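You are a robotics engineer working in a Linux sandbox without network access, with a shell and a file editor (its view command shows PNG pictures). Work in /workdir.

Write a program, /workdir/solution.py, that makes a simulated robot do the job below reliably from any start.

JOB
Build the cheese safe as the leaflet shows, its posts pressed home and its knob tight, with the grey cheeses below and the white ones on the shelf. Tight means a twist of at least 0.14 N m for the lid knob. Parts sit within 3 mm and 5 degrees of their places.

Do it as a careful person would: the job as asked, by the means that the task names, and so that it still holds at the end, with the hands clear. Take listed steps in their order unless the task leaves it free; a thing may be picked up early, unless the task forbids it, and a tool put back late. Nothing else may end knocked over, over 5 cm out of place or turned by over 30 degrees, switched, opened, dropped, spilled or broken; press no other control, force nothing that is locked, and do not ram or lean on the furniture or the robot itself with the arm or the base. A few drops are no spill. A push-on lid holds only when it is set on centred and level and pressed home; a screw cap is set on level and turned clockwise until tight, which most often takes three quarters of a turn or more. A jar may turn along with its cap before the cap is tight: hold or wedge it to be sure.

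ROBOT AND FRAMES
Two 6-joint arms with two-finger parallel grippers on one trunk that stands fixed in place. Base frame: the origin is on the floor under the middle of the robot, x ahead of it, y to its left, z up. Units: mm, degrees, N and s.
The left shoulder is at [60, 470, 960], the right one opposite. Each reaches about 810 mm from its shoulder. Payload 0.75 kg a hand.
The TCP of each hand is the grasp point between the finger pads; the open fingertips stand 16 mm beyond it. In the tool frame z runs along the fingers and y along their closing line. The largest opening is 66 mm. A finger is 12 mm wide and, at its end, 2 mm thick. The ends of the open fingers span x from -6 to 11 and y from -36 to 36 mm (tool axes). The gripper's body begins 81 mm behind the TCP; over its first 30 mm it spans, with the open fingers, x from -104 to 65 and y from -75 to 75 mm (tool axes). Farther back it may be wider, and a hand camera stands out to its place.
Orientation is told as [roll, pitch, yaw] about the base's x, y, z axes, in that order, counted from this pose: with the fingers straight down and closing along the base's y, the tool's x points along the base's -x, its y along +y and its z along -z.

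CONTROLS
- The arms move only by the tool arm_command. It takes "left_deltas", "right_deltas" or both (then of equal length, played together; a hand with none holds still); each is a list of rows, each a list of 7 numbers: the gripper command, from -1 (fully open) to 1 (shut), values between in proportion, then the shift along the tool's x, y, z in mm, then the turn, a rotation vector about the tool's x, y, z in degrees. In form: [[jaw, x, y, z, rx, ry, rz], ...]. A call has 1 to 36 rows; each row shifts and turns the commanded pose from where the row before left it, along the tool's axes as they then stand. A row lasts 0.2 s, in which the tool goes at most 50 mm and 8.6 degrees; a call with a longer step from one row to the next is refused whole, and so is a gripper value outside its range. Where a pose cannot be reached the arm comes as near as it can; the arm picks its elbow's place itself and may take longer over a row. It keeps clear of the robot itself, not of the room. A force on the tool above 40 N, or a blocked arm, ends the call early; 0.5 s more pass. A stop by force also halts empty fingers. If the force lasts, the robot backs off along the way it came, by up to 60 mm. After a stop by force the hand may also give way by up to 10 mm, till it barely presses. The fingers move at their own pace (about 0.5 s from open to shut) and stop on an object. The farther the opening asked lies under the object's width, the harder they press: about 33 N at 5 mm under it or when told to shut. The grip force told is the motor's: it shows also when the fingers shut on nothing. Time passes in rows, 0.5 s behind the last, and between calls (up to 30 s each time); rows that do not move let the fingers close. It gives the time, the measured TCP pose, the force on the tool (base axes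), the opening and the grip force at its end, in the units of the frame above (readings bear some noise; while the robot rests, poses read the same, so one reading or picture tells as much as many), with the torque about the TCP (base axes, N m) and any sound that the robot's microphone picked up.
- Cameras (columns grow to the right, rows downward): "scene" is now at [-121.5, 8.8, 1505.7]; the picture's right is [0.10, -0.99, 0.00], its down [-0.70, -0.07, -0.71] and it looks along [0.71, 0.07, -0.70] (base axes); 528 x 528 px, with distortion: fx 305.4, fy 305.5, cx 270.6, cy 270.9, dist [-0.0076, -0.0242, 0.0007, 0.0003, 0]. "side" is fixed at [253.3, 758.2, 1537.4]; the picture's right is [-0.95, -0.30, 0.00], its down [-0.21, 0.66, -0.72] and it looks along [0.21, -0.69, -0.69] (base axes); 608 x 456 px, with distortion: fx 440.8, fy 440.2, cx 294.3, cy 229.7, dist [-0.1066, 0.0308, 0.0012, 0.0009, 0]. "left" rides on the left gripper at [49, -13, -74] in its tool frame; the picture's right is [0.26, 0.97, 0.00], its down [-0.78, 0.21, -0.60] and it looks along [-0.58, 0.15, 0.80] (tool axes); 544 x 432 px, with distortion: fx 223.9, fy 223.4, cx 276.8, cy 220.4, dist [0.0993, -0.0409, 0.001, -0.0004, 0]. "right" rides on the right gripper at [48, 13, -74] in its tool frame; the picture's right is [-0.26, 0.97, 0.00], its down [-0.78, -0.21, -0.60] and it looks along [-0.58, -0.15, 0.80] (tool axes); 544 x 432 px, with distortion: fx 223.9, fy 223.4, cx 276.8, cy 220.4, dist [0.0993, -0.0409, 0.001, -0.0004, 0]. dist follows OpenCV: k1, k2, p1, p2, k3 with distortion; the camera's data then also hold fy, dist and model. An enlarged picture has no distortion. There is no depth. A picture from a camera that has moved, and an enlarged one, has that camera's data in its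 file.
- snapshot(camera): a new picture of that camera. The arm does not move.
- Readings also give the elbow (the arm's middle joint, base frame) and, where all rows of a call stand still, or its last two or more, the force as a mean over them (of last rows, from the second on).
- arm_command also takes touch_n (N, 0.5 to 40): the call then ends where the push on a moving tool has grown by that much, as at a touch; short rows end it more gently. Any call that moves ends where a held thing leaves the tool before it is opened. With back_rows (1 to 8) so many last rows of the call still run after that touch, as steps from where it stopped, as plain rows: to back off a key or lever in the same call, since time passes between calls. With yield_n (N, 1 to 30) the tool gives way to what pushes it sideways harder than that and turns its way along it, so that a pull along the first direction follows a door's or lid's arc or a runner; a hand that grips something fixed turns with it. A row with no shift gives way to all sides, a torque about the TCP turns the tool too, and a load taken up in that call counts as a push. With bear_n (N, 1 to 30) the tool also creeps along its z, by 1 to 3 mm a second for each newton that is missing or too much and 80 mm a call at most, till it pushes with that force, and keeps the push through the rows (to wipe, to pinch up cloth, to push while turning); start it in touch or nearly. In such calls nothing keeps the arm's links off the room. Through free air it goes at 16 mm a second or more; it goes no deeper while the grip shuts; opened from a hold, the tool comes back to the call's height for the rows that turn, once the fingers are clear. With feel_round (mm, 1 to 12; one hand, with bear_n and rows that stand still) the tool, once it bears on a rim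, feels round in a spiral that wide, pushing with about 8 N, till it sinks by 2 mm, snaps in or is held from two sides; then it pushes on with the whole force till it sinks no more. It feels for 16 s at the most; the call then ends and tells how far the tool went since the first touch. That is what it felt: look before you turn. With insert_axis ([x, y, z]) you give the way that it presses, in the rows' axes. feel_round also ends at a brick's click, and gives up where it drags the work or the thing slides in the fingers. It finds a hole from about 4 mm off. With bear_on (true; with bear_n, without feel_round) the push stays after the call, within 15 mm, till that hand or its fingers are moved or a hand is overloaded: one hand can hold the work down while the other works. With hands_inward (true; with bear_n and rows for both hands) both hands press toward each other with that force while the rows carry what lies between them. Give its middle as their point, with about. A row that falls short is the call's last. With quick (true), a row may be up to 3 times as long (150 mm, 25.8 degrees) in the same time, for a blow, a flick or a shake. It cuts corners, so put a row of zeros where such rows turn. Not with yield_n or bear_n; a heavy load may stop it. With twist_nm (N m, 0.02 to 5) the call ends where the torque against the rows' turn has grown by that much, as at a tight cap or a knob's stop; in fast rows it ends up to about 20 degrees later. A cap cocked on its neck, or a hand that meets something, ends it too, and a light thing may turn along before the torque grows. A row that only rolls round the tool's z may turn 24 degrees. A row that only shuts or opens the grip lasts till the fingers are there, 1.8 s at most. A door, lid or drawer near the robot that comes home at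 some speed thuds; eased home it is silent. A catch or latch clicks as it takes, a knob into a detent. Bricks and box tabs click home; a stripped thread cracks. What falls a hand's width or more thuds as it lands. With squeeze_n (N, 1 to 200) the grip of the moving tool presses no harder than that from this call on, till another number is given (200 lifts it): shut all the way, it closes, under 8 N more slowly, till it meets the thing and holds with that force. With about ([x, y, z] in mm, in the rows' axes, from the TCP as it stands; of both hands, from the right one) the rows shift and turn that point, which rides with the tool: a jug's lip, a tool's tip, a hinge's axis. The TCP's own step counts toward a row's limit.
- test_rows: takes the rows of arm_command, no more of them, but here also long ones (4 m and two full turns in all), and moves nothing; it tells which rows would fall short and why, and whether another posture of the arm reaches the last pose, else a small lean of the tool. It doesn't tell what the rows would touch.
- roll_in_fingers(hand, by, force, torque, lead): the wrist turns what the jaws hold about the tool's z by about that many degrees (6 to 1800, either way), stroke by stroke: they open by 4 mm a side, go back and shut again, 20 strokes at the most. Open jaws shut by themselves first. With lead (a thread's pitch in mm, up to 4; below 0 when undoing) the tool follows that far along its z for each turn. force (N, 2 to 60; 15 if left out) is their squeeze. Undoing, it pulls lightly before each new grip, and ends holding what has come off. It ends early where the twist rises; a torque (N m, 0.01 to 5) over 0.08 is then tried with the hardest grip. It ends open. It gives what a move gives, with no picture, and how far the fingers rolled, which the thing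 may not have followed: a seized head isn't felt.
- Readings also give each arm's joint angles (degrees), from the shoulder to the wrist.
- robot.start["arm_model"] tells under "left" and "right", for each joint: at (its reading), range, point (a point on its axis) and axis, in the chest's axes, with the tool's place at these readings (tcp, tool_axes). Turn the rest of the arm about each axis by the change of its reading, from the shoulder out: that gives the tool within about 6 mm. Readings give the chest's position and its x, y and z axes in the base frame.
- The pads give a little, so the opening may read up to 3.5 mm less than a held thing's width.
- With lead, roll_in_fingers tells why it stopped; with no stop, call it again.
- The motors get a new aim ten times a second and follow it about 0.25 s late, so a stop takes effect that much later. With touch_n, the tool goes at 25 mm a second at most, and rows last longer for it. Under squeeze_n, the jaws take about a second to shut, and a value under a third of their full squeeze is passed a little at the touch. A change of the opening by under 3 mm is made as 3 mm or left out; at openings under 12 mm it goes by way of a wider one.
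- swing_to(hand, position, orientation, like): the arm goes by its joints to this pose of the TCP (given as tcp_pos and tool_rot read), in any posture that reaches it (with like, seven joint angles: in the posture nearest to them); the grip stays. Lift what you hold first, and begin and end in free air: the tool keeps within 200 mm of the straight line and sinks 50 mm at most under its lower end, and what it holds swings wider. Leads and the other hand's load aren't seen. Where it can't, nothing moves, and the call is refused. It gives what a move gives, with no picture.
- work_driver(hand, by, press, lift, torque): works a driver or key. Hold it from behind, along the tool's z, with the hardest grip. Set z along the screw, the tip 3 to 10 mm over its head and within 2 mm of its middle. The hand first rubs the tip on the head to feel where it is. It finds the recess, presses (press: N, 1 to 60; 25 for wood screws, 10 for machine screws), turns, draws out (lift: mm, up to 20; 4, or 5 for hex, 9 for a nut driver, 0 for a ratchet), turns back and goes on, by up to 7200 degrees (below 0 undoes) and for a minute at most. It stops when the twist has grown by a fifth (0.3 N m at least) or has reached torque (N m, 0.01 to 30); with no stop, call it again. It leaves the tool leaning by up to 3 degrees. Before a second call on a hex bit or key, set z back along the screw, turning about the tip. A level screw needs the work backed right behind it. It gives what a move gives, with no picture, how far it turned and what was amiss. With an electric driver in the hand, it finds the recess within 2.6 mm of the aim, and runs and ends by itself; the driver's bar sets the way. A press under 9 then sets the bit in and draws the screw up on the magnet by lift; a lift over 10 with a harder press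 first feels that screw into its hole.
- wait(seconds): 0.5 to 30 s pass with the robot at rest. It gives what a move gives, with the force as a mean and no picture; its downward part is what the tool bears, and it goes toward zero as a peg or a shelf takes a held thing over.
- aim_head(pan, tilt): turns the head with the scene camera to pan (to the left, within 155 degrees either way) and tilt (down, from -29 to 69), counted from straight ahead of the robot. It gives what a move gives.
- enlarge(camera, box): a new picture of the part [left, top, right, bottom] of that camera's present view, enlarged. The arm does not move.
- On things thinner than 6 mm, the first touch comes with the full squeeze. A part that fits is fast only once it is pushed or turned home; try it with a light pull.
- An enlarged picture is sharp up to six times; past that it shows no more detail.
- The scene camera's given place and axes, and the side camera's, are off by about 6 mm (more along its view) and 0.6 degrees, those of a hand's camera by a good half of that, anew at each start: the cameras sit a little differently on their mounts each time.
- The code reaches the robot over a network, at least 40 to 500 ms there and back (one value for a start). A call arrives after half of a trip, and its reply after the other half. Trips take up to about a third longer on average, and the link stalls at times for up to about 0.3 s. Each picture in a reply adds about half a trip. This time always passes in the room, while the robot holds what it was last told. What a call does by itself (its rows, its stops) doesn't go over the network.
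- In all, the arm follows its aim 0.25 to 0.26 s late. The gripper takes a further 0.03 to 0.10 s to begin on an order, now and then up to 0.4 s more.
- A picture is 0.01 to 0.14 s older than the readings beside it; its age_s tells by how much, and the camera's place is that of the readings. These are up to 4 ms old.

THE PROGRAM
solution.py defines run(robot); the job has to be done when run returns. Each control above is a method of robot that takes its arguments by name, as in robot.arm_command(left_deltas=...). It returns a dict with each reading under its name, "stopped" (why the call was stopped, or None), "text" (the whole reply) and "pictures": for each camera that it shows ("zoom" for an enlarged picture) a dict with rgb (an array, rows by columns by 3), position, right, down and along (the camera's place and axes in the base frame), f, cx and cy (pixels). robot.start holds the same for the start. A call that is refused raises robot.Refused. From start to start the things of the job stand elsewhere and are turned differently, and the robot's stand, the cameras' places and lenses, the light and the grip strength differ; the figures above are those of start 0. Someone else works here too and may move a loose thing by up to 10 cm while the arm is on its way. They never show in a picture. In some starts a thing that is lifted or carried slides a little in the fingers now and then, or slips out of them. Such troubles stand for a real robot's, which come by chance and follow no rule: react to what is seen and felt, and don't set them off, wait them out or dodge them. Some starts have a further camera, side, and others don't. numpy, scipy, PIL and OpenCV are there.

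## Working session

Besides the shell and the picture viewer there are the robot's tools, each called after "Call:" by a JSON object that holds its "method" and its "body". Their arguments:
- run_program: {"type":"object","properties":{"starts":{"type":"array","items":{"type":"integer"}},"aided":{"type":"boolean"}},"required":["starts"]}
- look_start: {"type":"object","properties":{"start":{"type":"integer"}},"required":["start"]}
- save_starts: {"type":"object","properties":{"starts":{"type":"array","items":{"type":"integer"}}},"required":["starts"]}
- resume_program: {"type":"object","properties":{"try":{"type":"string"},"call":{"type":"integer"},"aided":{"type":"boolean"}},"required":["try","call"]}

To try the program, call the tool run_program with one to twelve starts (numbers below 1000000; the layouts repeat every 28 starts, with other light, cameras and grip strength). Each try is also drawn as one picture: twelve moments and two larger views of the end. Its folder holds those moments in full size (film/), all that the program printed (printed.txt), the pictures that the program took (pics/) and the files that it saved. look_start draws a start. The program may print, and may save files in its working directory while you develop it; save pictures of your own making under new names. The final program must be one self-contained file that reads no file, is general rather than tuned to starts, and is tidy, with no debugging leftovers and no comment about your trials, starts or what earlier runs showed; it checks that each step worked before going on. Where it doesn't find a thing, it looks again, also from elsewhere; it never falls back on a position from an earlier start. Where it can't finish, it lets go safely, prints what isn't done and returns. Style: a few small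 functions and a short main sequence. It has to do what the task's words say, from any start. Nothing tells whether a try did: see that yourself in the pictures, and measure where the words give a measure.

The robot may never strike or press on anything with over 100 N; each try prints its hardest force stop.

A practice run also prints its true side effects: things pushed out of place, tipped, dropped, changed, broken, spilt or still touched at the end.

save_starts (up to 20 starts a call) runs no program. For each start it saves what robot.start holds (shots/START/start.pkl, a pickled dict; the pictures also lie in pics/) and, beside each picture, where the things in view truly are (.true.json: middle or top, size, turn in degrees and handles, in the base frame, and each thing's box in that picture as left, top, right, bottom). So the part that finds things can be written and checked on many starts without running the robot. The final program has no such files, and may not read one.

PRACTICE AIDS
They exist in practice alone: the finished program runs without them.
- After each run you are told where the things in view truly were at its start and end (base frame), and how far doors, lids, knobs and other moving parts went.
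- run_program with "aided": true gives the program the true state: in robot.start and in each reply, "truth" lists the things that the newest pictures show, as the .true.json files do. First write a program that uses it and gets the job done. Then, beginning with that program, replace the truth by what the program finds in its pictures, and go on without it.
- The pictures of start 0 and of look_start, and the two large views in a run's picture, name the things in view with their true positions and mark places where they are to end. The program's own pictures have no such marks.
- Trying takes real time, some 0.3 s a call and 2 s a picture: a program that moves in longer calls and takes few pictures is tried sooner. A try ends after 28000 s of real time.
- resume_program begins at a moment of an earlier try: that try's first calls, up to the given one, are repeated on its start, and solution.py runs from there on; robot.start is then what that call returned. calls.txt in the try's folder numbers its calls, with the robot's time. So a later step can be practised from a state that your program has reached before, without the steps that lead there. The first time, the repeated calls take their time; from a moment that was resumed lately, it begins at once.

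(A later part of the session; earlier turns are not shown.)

```bash
cd /workdir; cat src/00_head.py src/10_geometry.py src/20_shapes.py
```

```text
"""Builds the cheese safe: posts, grey cheeses, end panels, shelf, white cheeses, long panels, lid, knob.

Every part is a known shape. The shapes are fitted to the edges in the cameras' pictures, which gives the
parts' poses and the hands' true poses. Grips and ways are chosen by reach and clearance, and the joints'
sag and friction are learnt as the arms move. Units: mm, degrees, N.
"""
from contextlib import suppress
from itertools import product

import cv2
import numpy as np
from scipy.spatial import ConvexHull
from scipy.spatial.transform import Rotation


class Trouble(Exception):
    """A step did not work."""

# ---------------------------------------------------------------- geometry

def unit(v):
    return v / np.maximum(np.linalg.norm(v, axis=-1, keepdims=True), 1e-9)


def pose(at=(0, 0, 0), turn=(0, 0, 0)):
    """A 4 x 4 pose from a place and a rotation matrix or a rotation vector in degrees."""
    T = np.eye(4)
    T[:3, :3] = turn if np.ndim(turn) == 2 else cv2.Rodrigues(np.radians(turn))[0]
    T[:3, 3] = at
    return T


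def spin(yaw, at=(0, 0, 0)):
    return pose(at, (0, 0, yaw))


def inverse(T):
    return pose(-T[:3, :3].T @ T[:3, 3], T[:3, :3].T)


def step_of(T):
    """The shift and the rotation vector (degrees) of a pose."""
    return np.r_[T[:3, 3], Rotation.from_matrix(T[:3, :3]).as_rotvec(degrees=True)]


def carry(T, points):
    return np.asarray(points, float) @ T[:3, :3].T + T[:3, 3]


def yaw_of(T):
    return np.degrees(np.arctan2(T[1, 0], T[0, 0]))


def lean_of(T):
    return np.degrees(np.arccos(np.clip(T[2, 2], -1, 1)))


def wrap(angle, period=360):
    return (angle + period / 2) % period - period / 2


def box(xs, ys, zs):
    return np.array(list(product(xs, ys, zs)), float)


def ring(radius, z, x=0, y=0, count=48):
    a = np.linspace(0, 2 * np.pi, count, endpoint=False)
    return np.c_[x + radius * np.cos(a), y + radius * np.sin(a), np.full(count, float(z))]


def lathe(*profile):
    return np.vstack([ring(radius, z) for radius, z in profile])


def rounded(xs, ys, zs, radius):
    ball = unit(box(*[(-1, -.4, 0, .4, 1)] * 3))
    ball = ball[np.abs(box(*[(-1, -.4, 0, .4, 1)] * 3)).max(1) == 1]
    core = box(*[(lo + radius, hi - radius) for lo, hi in (xs, ys, zs)])
    return (core[:, None] + radius * ball).reshape(-1, 3)


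def taper(one, two):
    """The corners of a block between two rectangles, each given by its ranges in x and y and its z."""
    return np.stack([box(xs, ys, [z]) for xs, ys, z in (one, two)], 1).reshape(8, 3)


def skin(corners, gap=11):
    """Points spread over the faces of a block with eight corners."""
    corners = corners.reshape(2, 2, 2, 3)
    counts = [int(np.linalg.norm(np.diff(corners, axis=k), axis=-1).max() / gap) + 2 for k in range(3)]
    share = box(*[np.linspace(0, 1, count) for count in counts])
    share = share[(share % 1 == 0).any(1)]
    return np.einsum('ni,nj,nk,ijkd->nd', *np.stack([1 - share.T, share.T], 2), corners)


def strew(a, b, gap):
    """Points along the segments a-b, with the segments' directions."""
    count = np.ceil(np.linalg.norm(b - a, axis=1) / gap).astype(int)
    which = np.repeat(np.arange(len(a)), count)
    share = (np.arange(len(which)) - np.repeat(np.cumsum(count) - count, count) + .5) / count[which]
    return a[which] + share[:, None] * (b - a)[which], unit(b - a)[which], which


class Block:
    """A convex piece of a thing."""

    def __init__(self, points):
        self.hull = ConvexHull(points)
        self.points = points[self.hull.vertices]
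        self.planes = np.unique(self.hull.equations.round(4), axis=0)
        if len(self.planes) > 40:
            normals = unit(box(*[(-1, 0, 1)] * 3))
            normals = np.vstack([normals[normals.any(1)], ring(1, 0, count=24)])
            self.planes = np.c_[normals, -(self.points @ normals.T).max(0)]
        self.middle = (self.points.min(0) + self.points.max(0)) / 2
        self.radius = np.linalg.norm(self.points - self.middle, axis=1).max()

    def gap(self, points):
        return (points @ self.planes[:, :3].T + self.planes[:, 3]).max(-1)

    def hides(self, eye, points, slack=.15):
        """Which points the block hides from the eye."""
        rays = points - eye
        near = np.linalg.norm(np.cross(unit(rays), self.middle - eye), axis=1) < self.radius
        rate = rays[near] @ self.planes[:, :3].T
        cut = -(self.planes[:, :3] @ eye + self.planes[:, 3] + slack) / np.where(rate == 0, 1e-9, rate)
        enter = np.where(rate < 0, cut, 0).max(1, initial=0)
        near[near] = enter < np.where(rate >= 0, cut, 1).min(1, initial=1)
        return near

    def creases(self):
        """Points on the sharp edges, their directions and the normals of the two faces."""
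        hull = self.hull
        face, corner = np.nonzero(hull.neighbors > np.arange(len(hull.neighbors))[:, None])
        one, two = hull.equations[face, :3], hull.equations[hull.neighbors[face, corner], :3]
        sharp = (one * two).sum(1) < .85
        ends = [hull.points[hull.simplices[face, (corner + k) % 3]][sharp] for k in (1, 2)]
        points, ways, which = strew(*ends, .7)
        return points, ways, one[sharp][which], two[sharp][which]


class Shape:
    """Sharp blocks show their edges, soft ones their outline, plain ones only hide things.

    The solids (ranges in x, y and z, and a radius for the upright edges) are the room that it takes.
    """

    def __init__(self, sharp=(), soft=(), plain=(), drawn=(), solids=()):
        sharp, self.soft, plain = ([Block(b) for b in kind] for kind in (sharp, soft, plain))
        self.shown, self.blocks, self.solids = sharp + self.soft, sharp + self.soft + plain, solids
        self.points = np.vstack([block.points for block in self.blocks])
        self.bounds = box(*zip(self.points.min(0), self.points.max(0)))
        self.middle = self.bounds.mean(0)
        lines = [strew(loop, np.roll(loop, -1, 0), .7)[:2] for loop in drawn]
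        for block in sharp:
            points, ways, one, two = block.creases()
            shut = [self.gap(points + .3 * side) < 0 for side in (one - two, two - one, one + two)]
            real = (shut[0] == shut[1]) & ~shut[2]
            lines.append((points[real], ways[real]))
        self.edges = [np.vstack([line[k] for line in lines] + [np.zeros((0, 3))]) for k in (0, 1)]

    def skins(self):
        """Points spread over each solid."""
        for *ranges, radius in self.solids:
            points = skin(box(*ranges), 14)
            yield np.c_[unit(points[:, :2]) * radius, points[:, 2]] if radius else points

    def gap(self, points):
        return np.min([block.gap(points) for block in self.blocks], axis=0)

    def lines(self, eye):
        """The points and directions of the lines that an eye there sees."""
        seen = ~np.any([b.hides(eye, self.edges[0]) for b in self.blocks], axis=0)
        found = [[part[seen] for part in self.edges]]
        for block in self.soft:
            rays, ahead = block.points - eye, unit(block.middle - eye)
            if (rays @ ahead).min() > 1:
                flat = (rays / (rays @ ahead)[:, None]) @ np.linalg.svd(ahead[None])[2][1:].T
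                loop = block.points[ConvexHull(flat).vertices]
                points, ways, _ = strew(loop, np.roll(loop, -1, 0), .7)
                others = [b for b in self.blocks if b is not block]
                seen = ~np.any([b.hides(eye, points, -.3) for b in others] + [np.zeros(len(points))], axis=0)
                found.append((points[seen], ways[seen]))
        return [np.vstack([line[k] for line in found]) for k in (0, 1)]


class Body:
    """A thing or a frame whose pose counts from its parent's."""

    def __init__(self, name, shape=None, local=np.eye(4), parent=None):
        self.name, self.shape, self.local, self.parent = name, shape, local, parent

    @property
    def pose(self):
        return self.local if self.parent is None else self.parent.pose @ self.local

    @property
    def at(self):
        return self.pose[:3, 3]

    @property
    def centre(self):
        return carry(self.pose, self.shape.middle)

    def line(self):
        """The body and all that it rides on."""
        return [self] + (self.parent.line() if self.parent else [])

    def put(self, T, parent):
        self.local, self.parent = inverse(parent.pose) @ T, parent

    def rates(self):
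        """Its shift and turn, in its own axes, for a step in each of its six unknowns."""
        return np.eye(6)

    def nudge(self, step):
        self.local = self.local @ pose(step[:3], step[3:])

# ---------------------------------------------------------------- the kit and the gripper

POST_HIGH, TENON, HIGH, POST_X, POST_Y, DISC_Y = 130, 16, 128, 65, 95, 45
BASE_HIGH, LEDGE_HIGH, SHELF_THICK, LID_UNDER, LID_TOP, STUD = 42, 68.6, 4.6, 8, 16.6, 10
CORNERS = box((POST_X, -POST_X), (POST_Y, -POST_Y), [0])
STAND, ROW = ((-16, 16), (-110, 110), (0, TENON)), (-90, -30, 30, 90)


def base_shape():
    holes = [corner + 7.3 * np.array([[1, 1, 0], [-1, 1, 0], [-1, -1, 0], [1, -1, 0]]) for corner in CORNERS]
    return Shape(soft=[rounded((-85, 85), (-115, 115), (-25, 0), 3)],
                 drawn=holes + [ring(28, 0, y=y) for y in (-DISC_Y, DISC_Y)],
                 solids=[((-85, 85), (-115, 115), (-BASE_HIGH, 0), 0)])


def post_blocks():
    horn = np.vstack([box((3.5, 12), (3.5, 12), (0, POST_HIGH - 6)), box((6, 12), (6, 12), [POST_HIGH])])
    return [carry(spin(yaw), horn) for yaw in (0, 90, 180, 270)] + [box((-6, 6), (-6, 6), (0, POST_HIGH - .2))]


def post_shape():
    tenon = (-7, 7), (-7, 7), (-TENON, 0)
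    return Shape(sharp=post_blocks() + [box(*tenon)], solids=[((-12, 12), (-12, 12), (0, POST_HIGH), 0), (*tenon, 0)])


def row_shape():
    return Shape(sharp=[block + (0, y, TENON) for block, y in product(post_blocks(), ROW)] + [box(*STAND)],
                 solids=[(*STAND[:2], (0, TENON + POST_HIGH), 0)])


def panel_shape(half, *ledges):
    inner = half - 17
    stile = np.vstack([box((-3, 3), (inner, half - 3), (0, HIGH)), box((-3, 3), (inner, half), (3, HIGH - 3))])
    rails = [box((-3, 3), (-inner, inner), zs) for zs in ((0, 17), (HIGH - 17, HIGH))]
    return Shape(sharp=[stile, stile * (1, -1, 1)] + rails + [box(*ledge) for ledge in ledges],
                 plain=[box((-.3, .3), (-inner, inner), (17, HIGH - 17))],
                 solids=[(*ranges, 0) for ranges in (((-3, 3), (-half, half), (0, HIGH)), *ledges)])


def shelf_shape():
    slats = [box((-90.5, 90.5), (y - 8.2, y + 8.2), (0, 4)) for y in range(-42, 43, 21)]
    battens = [box((x - 6, x + 6), (-50.5, 50.5), (4, 7)) for x in (-84, 0, 84)]
    return Shape(sharp=slats + battens, soft=[lathe((6, 7), (6, 23)), lathe((6, 22), (9, 26), (9, 38), (6, 42))],
                 plain=[lathe((28, 4), (28, SHELF_THICK)) + (x, 0, 0) for x in (-DISC_Y, DISC_Y)],
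                 drawn=[ring(28, SHELF_THICK, x=x) for x in (-DISC_Y, DISC_Y)],
                 solids=[((-90.5, 90.5), (-50.5, 50.5), (0, 6), 0), ((-9, 9), (-9, 9), (0, 42), 9)])


def lid_shape():
    return Shape(soft=[rounded((-85, 85), (-115, 115), (LID_UNDER, LID_TOP), 1.6), lathe((3.5, LID_TOP), (3.5, 26))],
                 solids=[((-85, 85), (-115, 115), (LID_UNDER, LID_TOP - 3), 0)])


def round_shape(*profiles, drawn=()):
    radius, high = np.vstack(profiles).max(0)
    return Shape(soft=[lathe(*profile) for profile in profiles], drawn=drawn,
                 solids=[((-radius, radius), (-radius, radius), (0, high), radius)])


def holder_shape(*ranges):
    return Shape(plain=[box(*ranges)], solids=[(*ranges, 0)])


CHEESE = round_shape([(20.3, 0), (23, 3), (24.5, 12), (24.5, 20), (23, 29), (20.3, 32)])
SHAPES = {
    'base': base_shape(), 'post': post_shape(), 'row of posts': row_shape(), 'shelf': shelf_shape(), 'lid': lid_shape(),
    'end panel': panel_shape(58, ((-12.5, -3), (-45, 45), (LEDGE_HIGH - 8, LEDGE_HIGH))), 'long panel': panel_shape(88),
    'grey cheese': CHEESE, 'white cheese': CHEESE,
    'knob': round_shape([(10, 0), (10, 11)], [(12.3, 14.3), (17, 19.7), (17, 29.7), (12, 36)]),
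    'rack': holder_shape((-11, 11), (-40, 40), (0, 21)), 'stand': holder_shape(*STAND),
    'table': holder_shape((300, 1200), (-1000, 1000), (-60, 0))}

WIDEST, TIP = 66, 15.7
FINGER = [taper(((-2, 8.1), (0, 1.5), TIP), ((-20.4, 18), (5.25, 23.9), -35)),
          taper(((-20.4, 18), (5.25, 23.9), -35), ((-28, 30), (6, 29), -56)), box((-26, 28), (6, 24), (-81, -56))]
PALM = [box((-28, 28), (-75, 75), (-104, -80)), box((-58, 28), (-21, 21), (-136, -104)),
        taper(((-104, -60), (-31, 31), -96), ((-100, -56), (-31, 31), -132))]
GRIPPER = Shape(plain=PALM + [lathe((36, -220), (36, -136))],
                solids=[((-104, 66), (-35, 35), (-220, -72), 0), ((-30, 30), (-75, 75), (-104, TIP), 0)])
LIMB = Shape(plain=[lathe((40, 0), (40, 300))], solids=[((-40, 40), (-40, 40), (0, 300), 40)])
FINGER_SKIN = np.vstack([skin(block, 10) for block in FINGER])
PALM_SKIN = np.vstack([skin(block, 14) for block in PALM + [box((44, 66), (-23, 23), (-95, -72))]])


def finger_shape(side):
    blocks = [block * (1, side, 1) for block in FINGER]
    return Shape(soft=blocks[:1], plain=blocks[1:])
```

```bash
cd /workdir; cat src/30_vision.py
```

```text
# ---------------------------------------------------------------- fitting shapes to pictures

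BINS = 12


def bin_of(normals):
    return np.round(np.arctan2(normals[:, 1], normals[:, 0]) * BINS / np.pi).astype(int) % BINS


def picture_pose(picture):
    left, _, right = np.linalg.svd(np.c_[picture['right'], picture['down'], picture['along']])
    return pose(picture['position'], left @ right)


class Camera(Body):
    def __init__(self, name, picture, local, parent):
        super().__init__(name, None, local, parent)
        self.f, self.axis = picture['f'], np.array([picture['cx'], picture['cy']])
        self.size = np.array(picture['rgb'].shape[1::-1])

    def project(self, points):
        """The points' pixels, and the points in the camera's frame."""
        p = carry(inverse(self.pose), points)
        return self.axis + self.f * p[:, :2] / np.maximum(p[:, 2:], 1e-3), p

    def shoot(self, robot, points, most):
        """A picture without distortion, enlarged up to most times on the points."""
        pixels = np.clip(self.project(points)[0], 0, self.size) if points is not None else np.outer((0, 1), self.size)
        half = self.size / 2 * np.clip((1.1 * np.ptp(pixels, axis=0) / self.size).max(), 1 / most, 1)
        middle = np.clip((pixels.min(0) + pixels.max(0)) / 2, half, self.size - half)
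        return robot.enlarge(camera=self.name, box=np.r_[middle - half, middle + half].tolist())['pictures']['zoom']


class View(Camera):
    """A picture without distortion, and the edges in it."""

    def __init__(self, picture, camera):
        super().__init__(camera.name, picture, np.eye(4), camera)
        self.rgb = picture['rgb']
        smooth = cv2.GaussianBlur(self.rgb.astype(np.float32), (0, 0), 1.1)
        self.gx, self.gy = (cv2.Sobel(smooth, -1, *d, scale=1 / 8) for d in ((1, 0), (0, 1)))
        self.faint = max(1.2, 2.5 * np.percentile(np.linalg.norm(self.gx, axis=2), 45))
        self.maps = {}

    def rays(self, pixels):
        flat = (np.asarray(pixels, float) - self.axis) / self.f
        return np.c_[flat, np.ones(len(flat))] @ self.pose[:3, :3].T

    def may_show(self, body):
        pixels, p = self.project(carry(body.pose, body.shape.bounds))
        return p[:, 2].max() > 0 and (pixels.max(0) > 0).all() and (pixels.min(0) < self.size).all()

    def flow(self, points):
        """How each point's pixel moves with the point."""
        p = self.project(points)[1]
        lens = np.zeros((len(p), 2, 3))
        lens[:, 0, 0] = lens[:, 1, 1] = 1
        lens[:, :, 2] = -p[:, :2] / p[:, 2:]
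        return self.f / p[:, 2, None, None] * lens @ self.pose[:3, :3].T

    def nearness(self, reach):
        """For each edge direction, how much nearer than usual each pixel is to such an edge."""
        if 0 not in self.maps:
            xx, xy, yy = ((a * b).sum(2) for a, b in ((self.gx, self.gx), (self.gx, self.gy), (self.gy, self.gy)))
            angle, power = np.arctan2(2 * xy, xx - yy) / 2, np.sqrt(xx + yy)
            gx, gy = (np.int16(40 * power * way(angle)) for way in (np.cos, np.sin))
            edge = cv2.Canny(gx, gy, 40 * self.faint, 70 * self.faint, L2gradient=True) > 0
            along = [np.abs(wrap(angle * BINS / np.pi - k, BINS)) < 1 for k in range(BINS)]
            self.maps[0] = [cv2.distanceTransform(np.uint8(~(edge & a)), cv2.DIST_L2, 3) for a in along]
        if reach not in self.maps:
            near = [np.exp(-np.minimum(d / reach, 9) ** 2 / 2) for d in self.maps[0]]
            near = np.array([n - .8 * cv2.blur(n, (int(8 * reach + 9),) * 2) for n in near])
            self.maps[reach] = np.pad(near, ((0, 0), (1, 1), (1, 1)))
        return self.maps[reach]

    def likeness(self, colour):
        """How well each pixel lies within these ranges of L, a and b."""
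        lab = cv2.cvtColor(cv2.blur(np.float32(self.rgb / 255), (3, 3)), cv2.COLOR_RGB2Lab)
        miss = (lab - np.clip(lab, *np.transpose(colour))) / (8, 2.5, 4)
        return cv2.blur(np.float32(np.exp(-(miss ** 2).sum(2) / 2)), (3, 3))

    def crossings(self, pixels, normals, reach):
        """The offsets and strengths of the edges that lie along each pixel's normal."""
        along = np.c_[-normals[:, 1], normals[:, 0]]
        offsets = np.arange(-reach - 1, reach + 2)
        across = aside = 0
        for side in (-2, 0, 2):
            at = np.float32((pixels + side * along)[:, None] + offsets[:, None] * normals[:, None])
            gx, gy = (cv2.remap(g, at, None, cv2.INTER_LINEAR) for g in (self.gx, self.gy))
            across = across + (gx * normals[:, 0, None, None] + gy * normals[:, 1, None, None]) / 3
            aside = aside + np.abs(gx * along[:, 0, None, None] + gy * along[:, 1, None, None]) / 3
        across, aside = np.linalg.norm(across, axis=2), np.linalg.norm(aside, axis=2)
        a, b, c = across[:, :-2], across[:, 1:-1], across[:, 2:]
        clear = (b - 2 * aside[:, 1:-1]) / self.faint
        strength = np.where((b > a) & (b >= c), np.clip(clear, 0, 5) / 5, 0)
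        return offsets[1:-1] + np.clip((a - c) / np.minimum(2 * (a + c - 2 * b), -1e-6), -1, 1), strength


def hidden(eye, points, bodies):
    out = np.zeros(len(points), bool)
    for body in bodies:
        back = inverse(body.pose)
        own_eye, own = carry(back, eye), carry(back, points)
        for block in body.shape.blocks:
            out |= block.hides(own_eye, own)
    return out


class Marks:
    """The points on a body's lines that a view should show."""

    def __init__(self, view, body, bodies, gap=7, most=220):
        self.view, self.body = view, body
        own, ways = body.shape.lines(carry(inverse(body.pose), view.at))
        pixels, p = view.project(carry(body.pose, own))
        keep = np.nonzero((p[:, 2] > 15) & ((pixels > 6) & (pixels < view.size - 7)).all(1))[0]
        keep = keep[np.sort(np.unique(pixels[keep] // gap @ [1, 1000], return_index=True)[1])]
        keep = keep[np.linspace(0, len(keep) - 1, min(len(keep), 3 * most)).astype(int)]
        keep = keep[~hidden(view.at, carry(body.pose, own[keep]), [b for b in bodies if b is not body and view.may_show(b)])]
        keep = keep[np.linspace(0, len(keep) - 1, min(len(keep), most)).astype(int)]
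        self.own, self.ways = own[keep], ways[keep]

    def linear(self, free):
        """Pixels, edge normals, and the pixels' rates with the free bodies' shifts and turns."""
        points = carry(self.body.pose, self.own)
        flow = self.view.flow(points)
        way = unit(np.einsum('nij,nj->ni', flow, self.ways @ self.body.pose[:3, :3].T))
        rates = np.zeros((len(points), 2, 6 * len(free)))
        for k, body in enumerate(free):
            sign = (body in self.body.line()) - (body in self.view.line())
            if sign:
                axes = body.pose[:3, :3]
                turns = np.cross(axes.T, (points - body.at)[:, None]).transpose(0, 2, 1)
                rates[:, :, 6 * k:6 * k + 6] = sign * np.concatenate([flow @ axes, flow @ np.radians(turns)], 2)
        return self.view.project(points)[0], np.c_[-way[:, 1], way[:, 0]], rates


class Belief:
    """The joint uncertainty of all poses: what a picture tells of some bodies corrects the others too."""

    def __init__(self):
        self.bodies, self.cover = [], np.zeros((0, 0))

    def rows(self, body):
        if body not in self.bodies:
            self.bodies.append(body)
            self.cover = np.pad(self.cover, (0, 6))
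        return 6 * self.bodies.index(body) + np.arange(6)

    def doubt(self, body, spread, keep=1., frame=None):
        """Keeps that share of the body's error, and adds a new one, along and about the axes of the frame."""
        rows, T = self.rows(body), np.eye(4) if frame is None else inverse(body.pose) @ frame
        root = np.kron(np.eye(2), T[:3, :3])
        root[:3, 3:] = np.radians(np.cross(T[:3, 3], T[:3, :3].T).T)
        self.cover[rows] *= keep
        self.cover[:, rows] *= keep
        self.cover[np.ix_(rows, rows)] += (root * np.square(spread)) @ root.T

    def rates(self, bodies):
        out = np.zeros((6 * len(bodies), len(self.cover)))
        for k, body in enumerate(bodies):
            out[6 * k:6 * k + 6, self.rows(body)] = body.rates()
        return out

    def learn(self, fit):
        shift = fit.shift
        fit.undo()
        gain = np.linalg.solve(fit.prior, self.rates(fit.free) @ self.cover).T
        for body, step in zip(self.bodies, (gain @ shift).reshape(-1, 6)):
            body.nudge(step)
        self.cover = self.cover - gain @ (fit.prior - fit.cover) @ gain.T
        self.cover = (self.cover + self.cover.T) / 2


class Fit:
    """Moves bodies, as far as the belief allows, till the seen ones' lines lie on the views' edges."""

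    def __init__(self, views, seen, bodies, belief):
        self.views, self.seen, self.bodies = views, seen, bodies
        self.mark()
        moving = {body for m in self.marks for body in set(m.body.line()) ^ set(m.view.line())}
        self.free = [body for body in belief.bodies if body in moving]
        self.start = [body.local for body in self.free]
        rates = belief.rates(self.free)
        self.prior = rates @ belief.cover @ rates.T + 1e-5 * np.eye(len(rates))
        self.cover, self.shift, self.met = self.prior, np.zeros(len(self.prior)), {}
        self.random = np.random.default_rng(0)

    def mark(self):
        marks = [Marks(view, body, self.bodies) for view in self.views for body in self.seen if view.may_show(body)]
        self.marks = [m for m in marks if len(m.own) > 3]

    def move_to(self, shift):
        self.shift = shift
        for body, start, step in zip(self.free, self.start, shift.reshape(-1, 6)):
            body.local = start @ pose(step[:3], step[3:])

    def search(self, tries=2000):
        """Finds the rough poses: a cloud of guesses along the six least known ways is drawn together."""
        if not self.marks:
            return self
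        linear = [[part[::1 + len(m.own) // 70] for part in m.linear(self.free)] for m in self.marks]
        root = np.linalg.cholesky(self.prior)
        flow = np.concatenate([rates for *_, rates in linear]) @ root
        power, ways = np.linalg.eigh(np.einsum('nij,nik->jk', flow, flow) / len(flow))
        power, ways = power[-6:], root @ ways[:, -6:]
        cloud = self.random.normal(size=(tries, 6)) * self.random.uniform(.5, 1.5, (tries, 1))
        cloud[0] = 0
        for k, reach in enumerate([r for r in (12, 8, 5) if r < np.sqrt(power.sum()) / 2] + [3, 3, 2, 2]):
            score = -(cloud ** 2).sum(1) / 6
            for m, (pixels, normals, rates) in zip(self.marks, linear):
                at = np.float32(rates @ ways) @ np.float32(cloud.T) + np.float32(pixels[:, :, None] + 1.5)
                u, v = (np.clip(at[:, i], 0, m.view.size[i] + 1).astype(np.int32) for i in (0, 1))
                score += m.view.nearness(reach)[bin_of(normals)[:, None], v, u].sum(0)
            best = cloud[np.argsort(-score)[:tries // 60]]
            jitter = self.random.uniform(.3, 1.5, (tries, 1)) / np.sqrt(power / (.6 * reach) ** 2 + 2 + k)
            cloud = best[self.random.integers(len(best), size=tries)] + jitter * self.random.normal(size=cloud.shape)
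            cloud[:len(best)] = best
        self.move_to(ways @ best[0])
        self.mark()
        return self

    def polish(self, reaches=(5, 3, 2, 1.3)):
        """Settles the poses on the edges, and notes how well each body's lines are met."""
        weight = np.linalg.inv(self.prior)
        for reach in reaches if self.marks else ():
            found, span = [], int(2.5 * reach) + 2
            for m in self.marks:
                pixels, normals, rates = m.linear(self.free)
                found.append((np.einsum('ni,nij->nj', normals, rates), *m.view.crossings(pixels, normals, span)))
            rates, offsets, strength = (np.vstack(part) for part in zip(*found))
            step = np.zeros(len(weight))
            for _ in range(6):
                miss = offsets - (rates @ step)[:, None]
                likely = strength * np.exp(-(miss / reach) ** 2 / 2)
                share = likely / (.08 + likely.sum(1, keepdims=True))
                firm = rates.T @ (rates * share.sum(1)[:, None]) / 4 + weight
                step += np.linalg.solve(firm, rates.T @ (share * miss).sum(1) / 4 - weight @ (self.shift + step))
            self.cover = np.linalg.inv(firm)
            self.move_to(self.shift + step)
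            hits = np.split(likely.max(1) > .12, np.cumsum([len(m.own) for m in self.marks])[:-1])
            self.met = dict(zip(self.marks, hits))
        return self

    def count(self, body=None, view=None):
        """How many marks of a body or a view there are, and what share of them lies on an edge."""
        hits = [h for m, h in self.met.items() if body in (None, m.body) and view in (None, m.view)]
        total = sum(map(len, hits))
        return total, sum(h.sum() for h in hits) / max(total, 1)

    def shows(self, body, least):
        """Whether that share of the body's lines is met, and some of those along each of its axes."""
        count, share = self.count(body)
        if count < 8 or share < least:
            return False
        hits, axes = np.hstack([(h, np.abs(m.ways).argmax(1)) for m, h in self.met.items() if m.body is body])
        return all(hits[axes == k].mean() > .15 for k in range(3) if (axes == k).sum() > max(20, count / 8))

    def undo(self):
        self.move_to(0 * self.shift)
```

```bash
cd /workdir; cat src/40_arm.py src/50_plan.py
```

```text
# ---------------------------------------------------------------- the arms

DOWN = np.diag([-1., 1, -1])
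UPPER, CRANK, FOREARM, HAND = 305.9, 11.31, 300., 199.7
LIMITS = np.array([[-175, 175], [-104, 70], [2, 178], [-175, 175], [4, 126], [-175, 175]])
SAG = np.array([0, .15, .14, .55, .3, 0])               # degrees per N m of the arm's own weight
SOFT = np.array([.5, .17, .17, 1., .6, 1.])             # degrees per N m of a push
FRICTION = np.array([.22, .38, .42, .15, .1, .12])      # degrees that a joint trails its command
SLACK = np.array([2, 2, 2, .5, .5, .5])                 # the part of a hand's error that changes with posture


def about(axis, degrees):
    c, s = np.cos(np.radians(degrees)), np.sin(np.radians(degrees))
    return np.array([[c, 0, s], [0, 1, 0], [-s, 0, c]] if axis == 1 else [[c, -s, 0], [s, c, 0], [0, 0, 1]])


def apart(one, two):
    """How far two poses lie apart, a degree counting as 3 mm."""
    return np.linalg.norm(step_of(inverse(one) @ two) * (1, 1, 1, 3, 3, 3))


def between(one, two, count):
    """So many poses on the straight way from one to two."""
    step = step_of(inverse(one) @ two)
    return [one @ pose(*np.split(step * k / count, 2)) for k in range(1, count + 1)]


def read_pose(reading, side):
    turn = Rotation.from_euler('xyz', reading[side + '_tool_rot'], degrees=True)
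    return pose(reading[side + '_tcp_pos'], turn.as_matrix() @ DOWN)


class Chain:
    """An arm's joints: waist, shoulder, elbow, forearm roll, wrist pitch, wrist roll."""

    def __init__(self, shoulder):
        self.shoulder, self.sign = np.array(shoulder, float), -np.sign(shoulder[1])

    def links(self, q):
        """The tool's pose, a point on each joint's axis, and the axes."""
        waist = about(2, self.sign * q[0])
        fore = waist @ about(1, q[1] + q[2])
        elbow = self.shoulder + UPPER * (waist @ about(1, q[1] + CRANK))[:, 2]
        wrist = elbow + FOREARM * fore[:, 2]
        rolled = fore @ about(2, self.sign * q[3])
        tool = rolled @ about(1, q[4]) @ about(2, self.sign * q[5])
        axes = [(0, 0, self.sign), waist[:, 1], waist[:, 1], self.sign * fore[:, 2], rolled[:, 1], self.sign * tool[:, 2]]
        points = [self.shoulder, self.shoulder, elbow, wrist, wrist, wrist]
        return pose(wrist + HAND * tool[:, 2], tool), np.array(points), np.array(axes)

    def tool(self, q):
        return self.links(q)[0]

    def rates(self, q):
        """The tool's shift and turn (base axes) for a degree of each joint."""
        tool, points, axes = self.links(q)
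        return np.vstack([np.radians(np.cross(axes, tool[:3, 3] - points)).T, axes.T])

    def weight(self, q):
        """The torque (N m) of the arm's own weight about each joint."""
        tool, points, axes = self.links(q)
        masses = ((points[1] + points[2]) / 2, 8, 2), ((points[2] + points[3]) / 2, 9, 4), (carry(tool, (0, 0, -100)), 9, 6)
        return sum((np.cross(at - points, (0, 0, -newton / 1000)) * axes).sum(1) * (np.arange(6) < carriers)
                   for at, newton, carriers in masses)

    def spare(self, tool):
        """How much farther the wrist could reach."""
        return UPPER + FOREARM - np.linalg.norm(carry(tool, (0, 0, -HAND)) - self.shoulder)

    def joints(self, tool, like=None):
        """The joint angles for a tool pose (or as near as the arm reaches), with the wrist posed like that."""
        x, y, z = carry(tool, (0, 0, -HAND)) - self.shoulder
        far = np.sqrt(x * x + y * y + z * z)
        bend = np.arccos(np.clip((far ** 2 - UPPER ** 2 - FOREARM ** 2) / (2 * UPPER * FOREARM), -1, 1))
        lift = np.degrees(np.arccos(z / far) - np.arcsin(FOREARM * np.sin(bend) / far))
        waist, bend = np.degrees([np.arctan2(y, x), bend])
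        R = (about(2, waist) @ about(1, lift + bend)).T @ tool[:3, :3]
        roll, pitch, twist = np.degrees(np.arctan2([R[1, 2], np.hypot(*R[:2, 2]), R[2, 1]], [R[0, 2], R[2, 2], -R[2, 0]]))
        both = [np.array([self.sign * waist, lift - CRANK, bend + CRANK, wrap(self.sign * roll + k), pitch * s,
                          wrap(self.sign * twist + k)]) for k, s in ((0, 1), (180, -1))]
        return both[0] if like is None else min(both, key=lambda q: np.abs(q - like).sum())


class Arm(Body):
    """An arm whose joints read wrong by unknown offsets; its hand rides on it with some slack."""

    def __init__(self, robot, side, belief):
        super().__init__(side)
        self.robot, self.belief, self.chain = robot, belief, Chain((60, 470 if side == 'left' else -470, 960))
        self.hand = Body('hand', GRIPPER, parent=self)
        self.fingers = [Body('finger', finger_shape(sign), parent=self.hand) for sign in (1, -1)]
        picture = robot.start['pictures'][side]
        self.camera = Camera(side, picture, inverse(read_pose(robot.start, side)) @ picture_pose(picture), self.hand)
        self.mount, self.load, self.jaw, self.command, self.heard = self.camera.local, None, WIDEST, None, ''
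        self.q, self.offsets, self.way, self.trim = None, np.zeros(6), np.zeros(6), np.zeros((3, 6))
        self.read(robot.start)
        self.seen_from = self.local
        belief.doubt(self, (1.5, .6, .6, 3.5, 1.6, 1.3))
        belief.doubt(self.hand, SLACK)
        belief.doubt(self.camera, (3, 3, 4, .4, .4, .4))

    @property
    def joints(self):
        return self.chain.joints(self.hand.pose, self.q)

    @property
    def parts(self):
        _, points, axes = self.chain.links(self.q + self.offsets)
        ways = unit(np.diff(points[1:4], axis=0))
        limbs = [pose(at, np.c_[np.cross(axes[1], way), axes[1], way]) for at, way in zip(points[1:], ways)]
        return [self.hand, *self.fingers] + [Body('limb', LIMB, T) for T in limbs]

    @property
    def pinch(self):
        return self.hand.pose @ pose((3, 0, 6))

    def rates(self):
        return np.vstack([self.local[:3, :3].T @ part for part in np.split(self.chain.rates(self.q + self.offsets), 2)])

    def nudge(self, step):
        self.offsets = self.offsets + step
        self.local = self.chain.tool(self.q + self.offsets)

    def stand_at(self, tool):
        self.q = self.chain.joints(tool, self.q)
        self.nudge(0)

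    def read(self, reply):
        self.q = np.delete(reply[self.name + '_joint angles'], 2)
        self.stand_at(read_pose(reply, self.name))
        self.opening, self.force = reply[self.name + '_opening'], np.array(reply[self.name + '_ft_force'])
        self.twist = reply[self.name + '_torque'][2]
        self.heard += reply.get('heard') or ''
        for finger, sign in zip(self.fingers, (1, -1)):
            finger.local = pose((0, sign * self.opening / 2, 0))

    def view(self, points=None, most=2.5):
        """A picture from the hand's camera. What was known of the slack fades with the way since the last one."""
        picture = self.camera.shoot(self.robot, points, most)
        self.stand_at(picture_pose(picture) @ inverse(self.mount))
        keep = np.exp(-(apart(self.seen_from, self.local) / 170) ** 2 / 2 - .01)
        self.hand.local, self.seen_from = pose(*np.split(keep * step_of(self.hand.local), 2)), self.local
        self.belief.doubt(self.hand, SLACK * np.sqrt(1 - keep ** 2), keep)
        return View(picture, self.camera)

    def lag(self, q, way):
        """How far the command has to lead joints that move that way."""
        weight = self.chain.weight(q)
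        friction = FRICTION + .3 * SAG * np.abs(weight) * (0, 1, 0, 0, 0, 0)
        return way * friction - SAG * weight + self.trim[np.sign(way).astype(int), np.arange(6)]

    def sync(self):
        """Makes the commanded pose known, without moving."""
        self.command = self.chain.tool(self.q + self.lag(self.q, 0 * self.way))
        angles = Rotation.from_matrix(self.command[:3, :3] @ DOWN).as_euler('xyz', degrees=True)
        with suppress(self.robot.Refused):
            self.read(self.robot.swing_to(hand=self.name, position=self.command[:3, 3].tolist(),
                                          orientation=angles.tolist(), like=np.insert(self.q, 2, 0).tolist()))

    def commands(self, path, push=(0, 0, 0)):
        """The commanded poses that lead the true hand along the path while it pushes with that force."""
        at, self.moved, out = self.q, np.zeros(6), []
        for T in path:
            q = self.chain.joints(T @ inverse(self.hand.local), at + self.offsets) - self.offsets
            torque = np.degrees(self.chain.rates(q + self.offsets)[:3].T @ push) / 1000
            moves = np.abs(q - at) > .03
            way = np.where(moves, np.sign(q - at), self.way)
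            if not out and (way != self.way).any():
                out.append(self.chain.tool(at + self.lag(at, way) + SOFT * torque))
            self.moved = np.where(way == self.way, self.moved, 0) + np.abs(q - at) * moves
            at, self.way = np.where(moves, q, at), way
            out.append(self.chain.tool(at + self.lag(at, way) + SOFT * torque))
        return out

    def row(self, goal):
        step, self.command = step_of(inverse(self.command) @ goal), goal
        return [1 - 2 * self.jaw / WIDEST, *step.tolist()]

    def follow(self, path, push=(0, 0, 0), free=True):
        """Moves along the path. After a move through free air, the joints' lag is learnt."""
        drive({self: self.commands(path, push)})
        if free:
            miss = self.chain.joints(self.command, self.q) - self.q - self.lag(self.q, self.way)
            self.trim[self.way.astype(int), np.arange(6)] += .4 * np.clip(miss, -.4, .4) * (self.moved > .1)

    def glide(self, goal, gap=12, **how):
        self.follow(between(self.hand.pose, goal, int(apart(self.hand.pose, goal) / gap) + 1), **how)

    def settle(self, goal, point=(0, 0, 0), within=.7, upright=.8):
        """Goes to the goal, and corrects till that point of the tool is there; a miss in height counts less."""
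        for _ in range(4):
            self.glide(goal)
            if np.linalg.norm((carry(self.hand.pose, point) - carry(goal, point)) * (1, 1, upright)) < within:
                break

    def grip(self, opening, **how):
        self.jaw = opening
        drive({self: [self.command] * 2}, **how)


def drive(commands, **how):
    """Sends the arms through their commanded poses, together."""
    rows = {arm: [] for arm in commands}
    for goals in zip(*commands.values()):
        count = int(max(apart(arm.command, goal) for arm, goal in zip(commands, goals)) / 25) + 1
        for arm, goal in zip(commands, goals):
            rows[arm] += [arm.row(T) for T in between(arm.command, goal, count)]
    for k in range(0, len(rows[arm]), 36):
        reply = arm.robot.arm_command(**{a.name + '_deltas': r[k:k + 36] for a, r in rows.items()}, **how)
        for arm in commands:
            arm.read(reply)
        if reply['stopped'] or 'out of reach' in reply['text']:
            for arm in commands:
                arm.sync()
            raise Trouble(reply['stopped'] or 'the arm fell short')

# ---------------------------------------------------------------- choosing grips and ways

def aim(heading, tilt, roll=0):
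    """The turn of a tool that leans from straight down by tilt, toward that heading."""
    return about(2, heading) @ about(1, -tilt) @ DOWN @ about(2, roll)


def grip_at(point, heading, tilt, roll, depth=4):
    """A tool pose with the point between the pads, so far beyond the TCP."""
    return pose(point, aim(heading, tilt, roll)) @ pose((-3, 0, -depth))


def lifted(T, rise):
    return pose((0, 0, rise)) @ T


def backed(T, way):
    return T @ pose((0, 0, -way))


class Room:
    """The solids that an arm has to keep clear of."""

    def __init__(self, things):
        solids = [(thing.pose, np.array(solid[:3]), solid[3]) for thing in things for solid in thing.shape.solids]
        self.back = np.array([inverse(T @ pose(ranges.mean(1))) for T, ranges, _ in solids])
        self.radius = np.array([radius for *_, radius in solids])
        self.half = np.array([np.ptp(ranges, axis=1) / 2 - (radius, radius, 0) for _, ranges, radius in solids])

    def gaps(self, points, k=slice(None)):
        """The distance from each solid to each point."""
        own = points @ self.back[k, :3, :3].transpose(0, 2, 1) + self.back[k, None, :3, 3]
        out = np.maximum(np.abs(own) - self.half[k, None], 0)
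        return np.hypot(np.maximum(np.hypot(out[..., 0], out[..., 1]) - self.radius[k, None], 0), out[..., 2])

    def gap(self, points, weights=1):
        middle = points.mean(0, keepdims=True)
        near = self.gaps(middle)[:, 0] < np.linalg.norm(points - middle, axis=1).max() + 40
        return (self.gaps(points, near) * weights).min(initial=40)

    def clearance(self, chain, q, opening):
        """How far the hand and the forearm stay off; the fingertips' gaps count more, as they are known best."""
        tool, (_, _, elbow, wrist, *_), _ = chain.links(q)
        fingers = np.vstack([(FINGER_SKIN + (0, opening / 2, 0)) * (1, side, 1) for side in (1, -1)])
        limb = np.vstack([np.linspace(carry(tool, (0, 0, -150)), wrist, 3), np.linspace(wrist, elbow, 10)])
        return min(self.gap(carry(tool, fingers), np.interp(fingers[:, 2], (-40, 10), (1, 2.5))),
                   self.gap(carry(tool, PALM_SKIN)), self.gaps(limb).min() - 36)


def strain(chain, tool):
    """The joint angles for a tool pose, and a cost that grows near the ends of the reach and the joints."""
    spare, q = chain.spare(tool), chain.joints(tool)
    play = min((q - LIMITS[:, 0]).min(), (LIMITS[:, 1] - q).min())
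    return q, (12 / spare) ** 2 + (9 / play) ** 2 if spare > 3 and play > 5 else np.inf


def station_cost(arm, room, tool, opening, rise, most=np.inf):
    """The cost of taking or leaving a thing with this tool pose, and the free pose to come from and go to."""
    (q, cost), (high, more) = strain(arm.chain, tool), strain(arm.chain, lifted(tool, rise))
    cost = max(cost, more) + (np.abs(q - high).max() / 60) ** 2
    if cost >= most:
        return np.inf, None
    gap = room.clearance(arm.chain, q, opening)
    if gap < 1 or cost + (10 / gap) ** 2 >= most:
        return np.inf, None
    ways = []
    for out in (backed(tool, 50), lifted(backed(tool, 35), 25), lifted(tool, 45), lifted(backed(tool, 20), 55)):
        (end, extra), middle = strain(arm.chain, out), arm.chain.joints(between(tool, out, 2)[0])
        if extra < np.inf:
            gaps = [gap] + [room.clearance(arm.chain, joints, opening) / share for joints, share in ((middle, 1), (end, 1.5))]
            ways.append((cost + extra / 4 + (10 / max(min(gaps), .1)) ** 2, out))
    return min(ways, key=lambda way: way[0], default=(np.inf, None))


def raised(chain, q, rise):
    """The joints with the tool that much higher, and drawn in as far as the reach needs."""
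    tool = lifted(chain.tool(q), rise)
    wrist = carry(tool, (0, 0, -HAND)) - chain.shoulder
    share = min(1, np.sqrt(max(585 ** 2 - wrist[2] ** 2, 1)) / np.hypot(*wrist[:2]))
    return np.clip(chain.joints(pose((*(share - 1) * wrist[:2], 0)) @ tool), LIMITS[:, 0] + 8, LIMITS[:, 1] - 8)


def route(arm, room, goal, least=.4):
    """Tool poses on a clear way to the goal's joint angles, led over the things as far as needed; or None."""
    chain, start = arm.chain, arm.joints
    load = [carry(arm.load.local, points) for points in arm.load.shape.skins()] if arm.load else []

    def gap(q):
        return min([room.clearance(chain, q, max(arm.jaw, arm.opening))] + [room.gap(carry(chain.tool(q), p)) for p in load])

    ends, ways = [(chain.tool(q), gap(q)) for q in (start, goal)], []
    for first, last in sorted(product((0, 50, 110, 190), repeat=2), key=sum):
        knots = [start] + [raised(chain, q, rise) for q, rise in ((start, first), (goal, last)) if rise] + [goal]
        path = [q for a, b in zip(knots, knots[1:])
                for q in np.linspace(a, b, int(max(np.abs(b - a) * (9, 9, 8, 4, 4, 3)) / 20) + 2)[1:]]
        tools = [chain.tool(q) for q in path]
        wanted = [min([22] + [.8 * free + .1 * apart(end, tool) for end, free in ends]) for tool in tools]
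        ways.append((min((gap(q) + 1) / (need + 1) for q, need in zip(path, wanted)), tools))
        if ways[-1][0] >= 1:
            break
    share, tools = max(ways, key=lambda way: way[0])
    return tools if share > least else None
```

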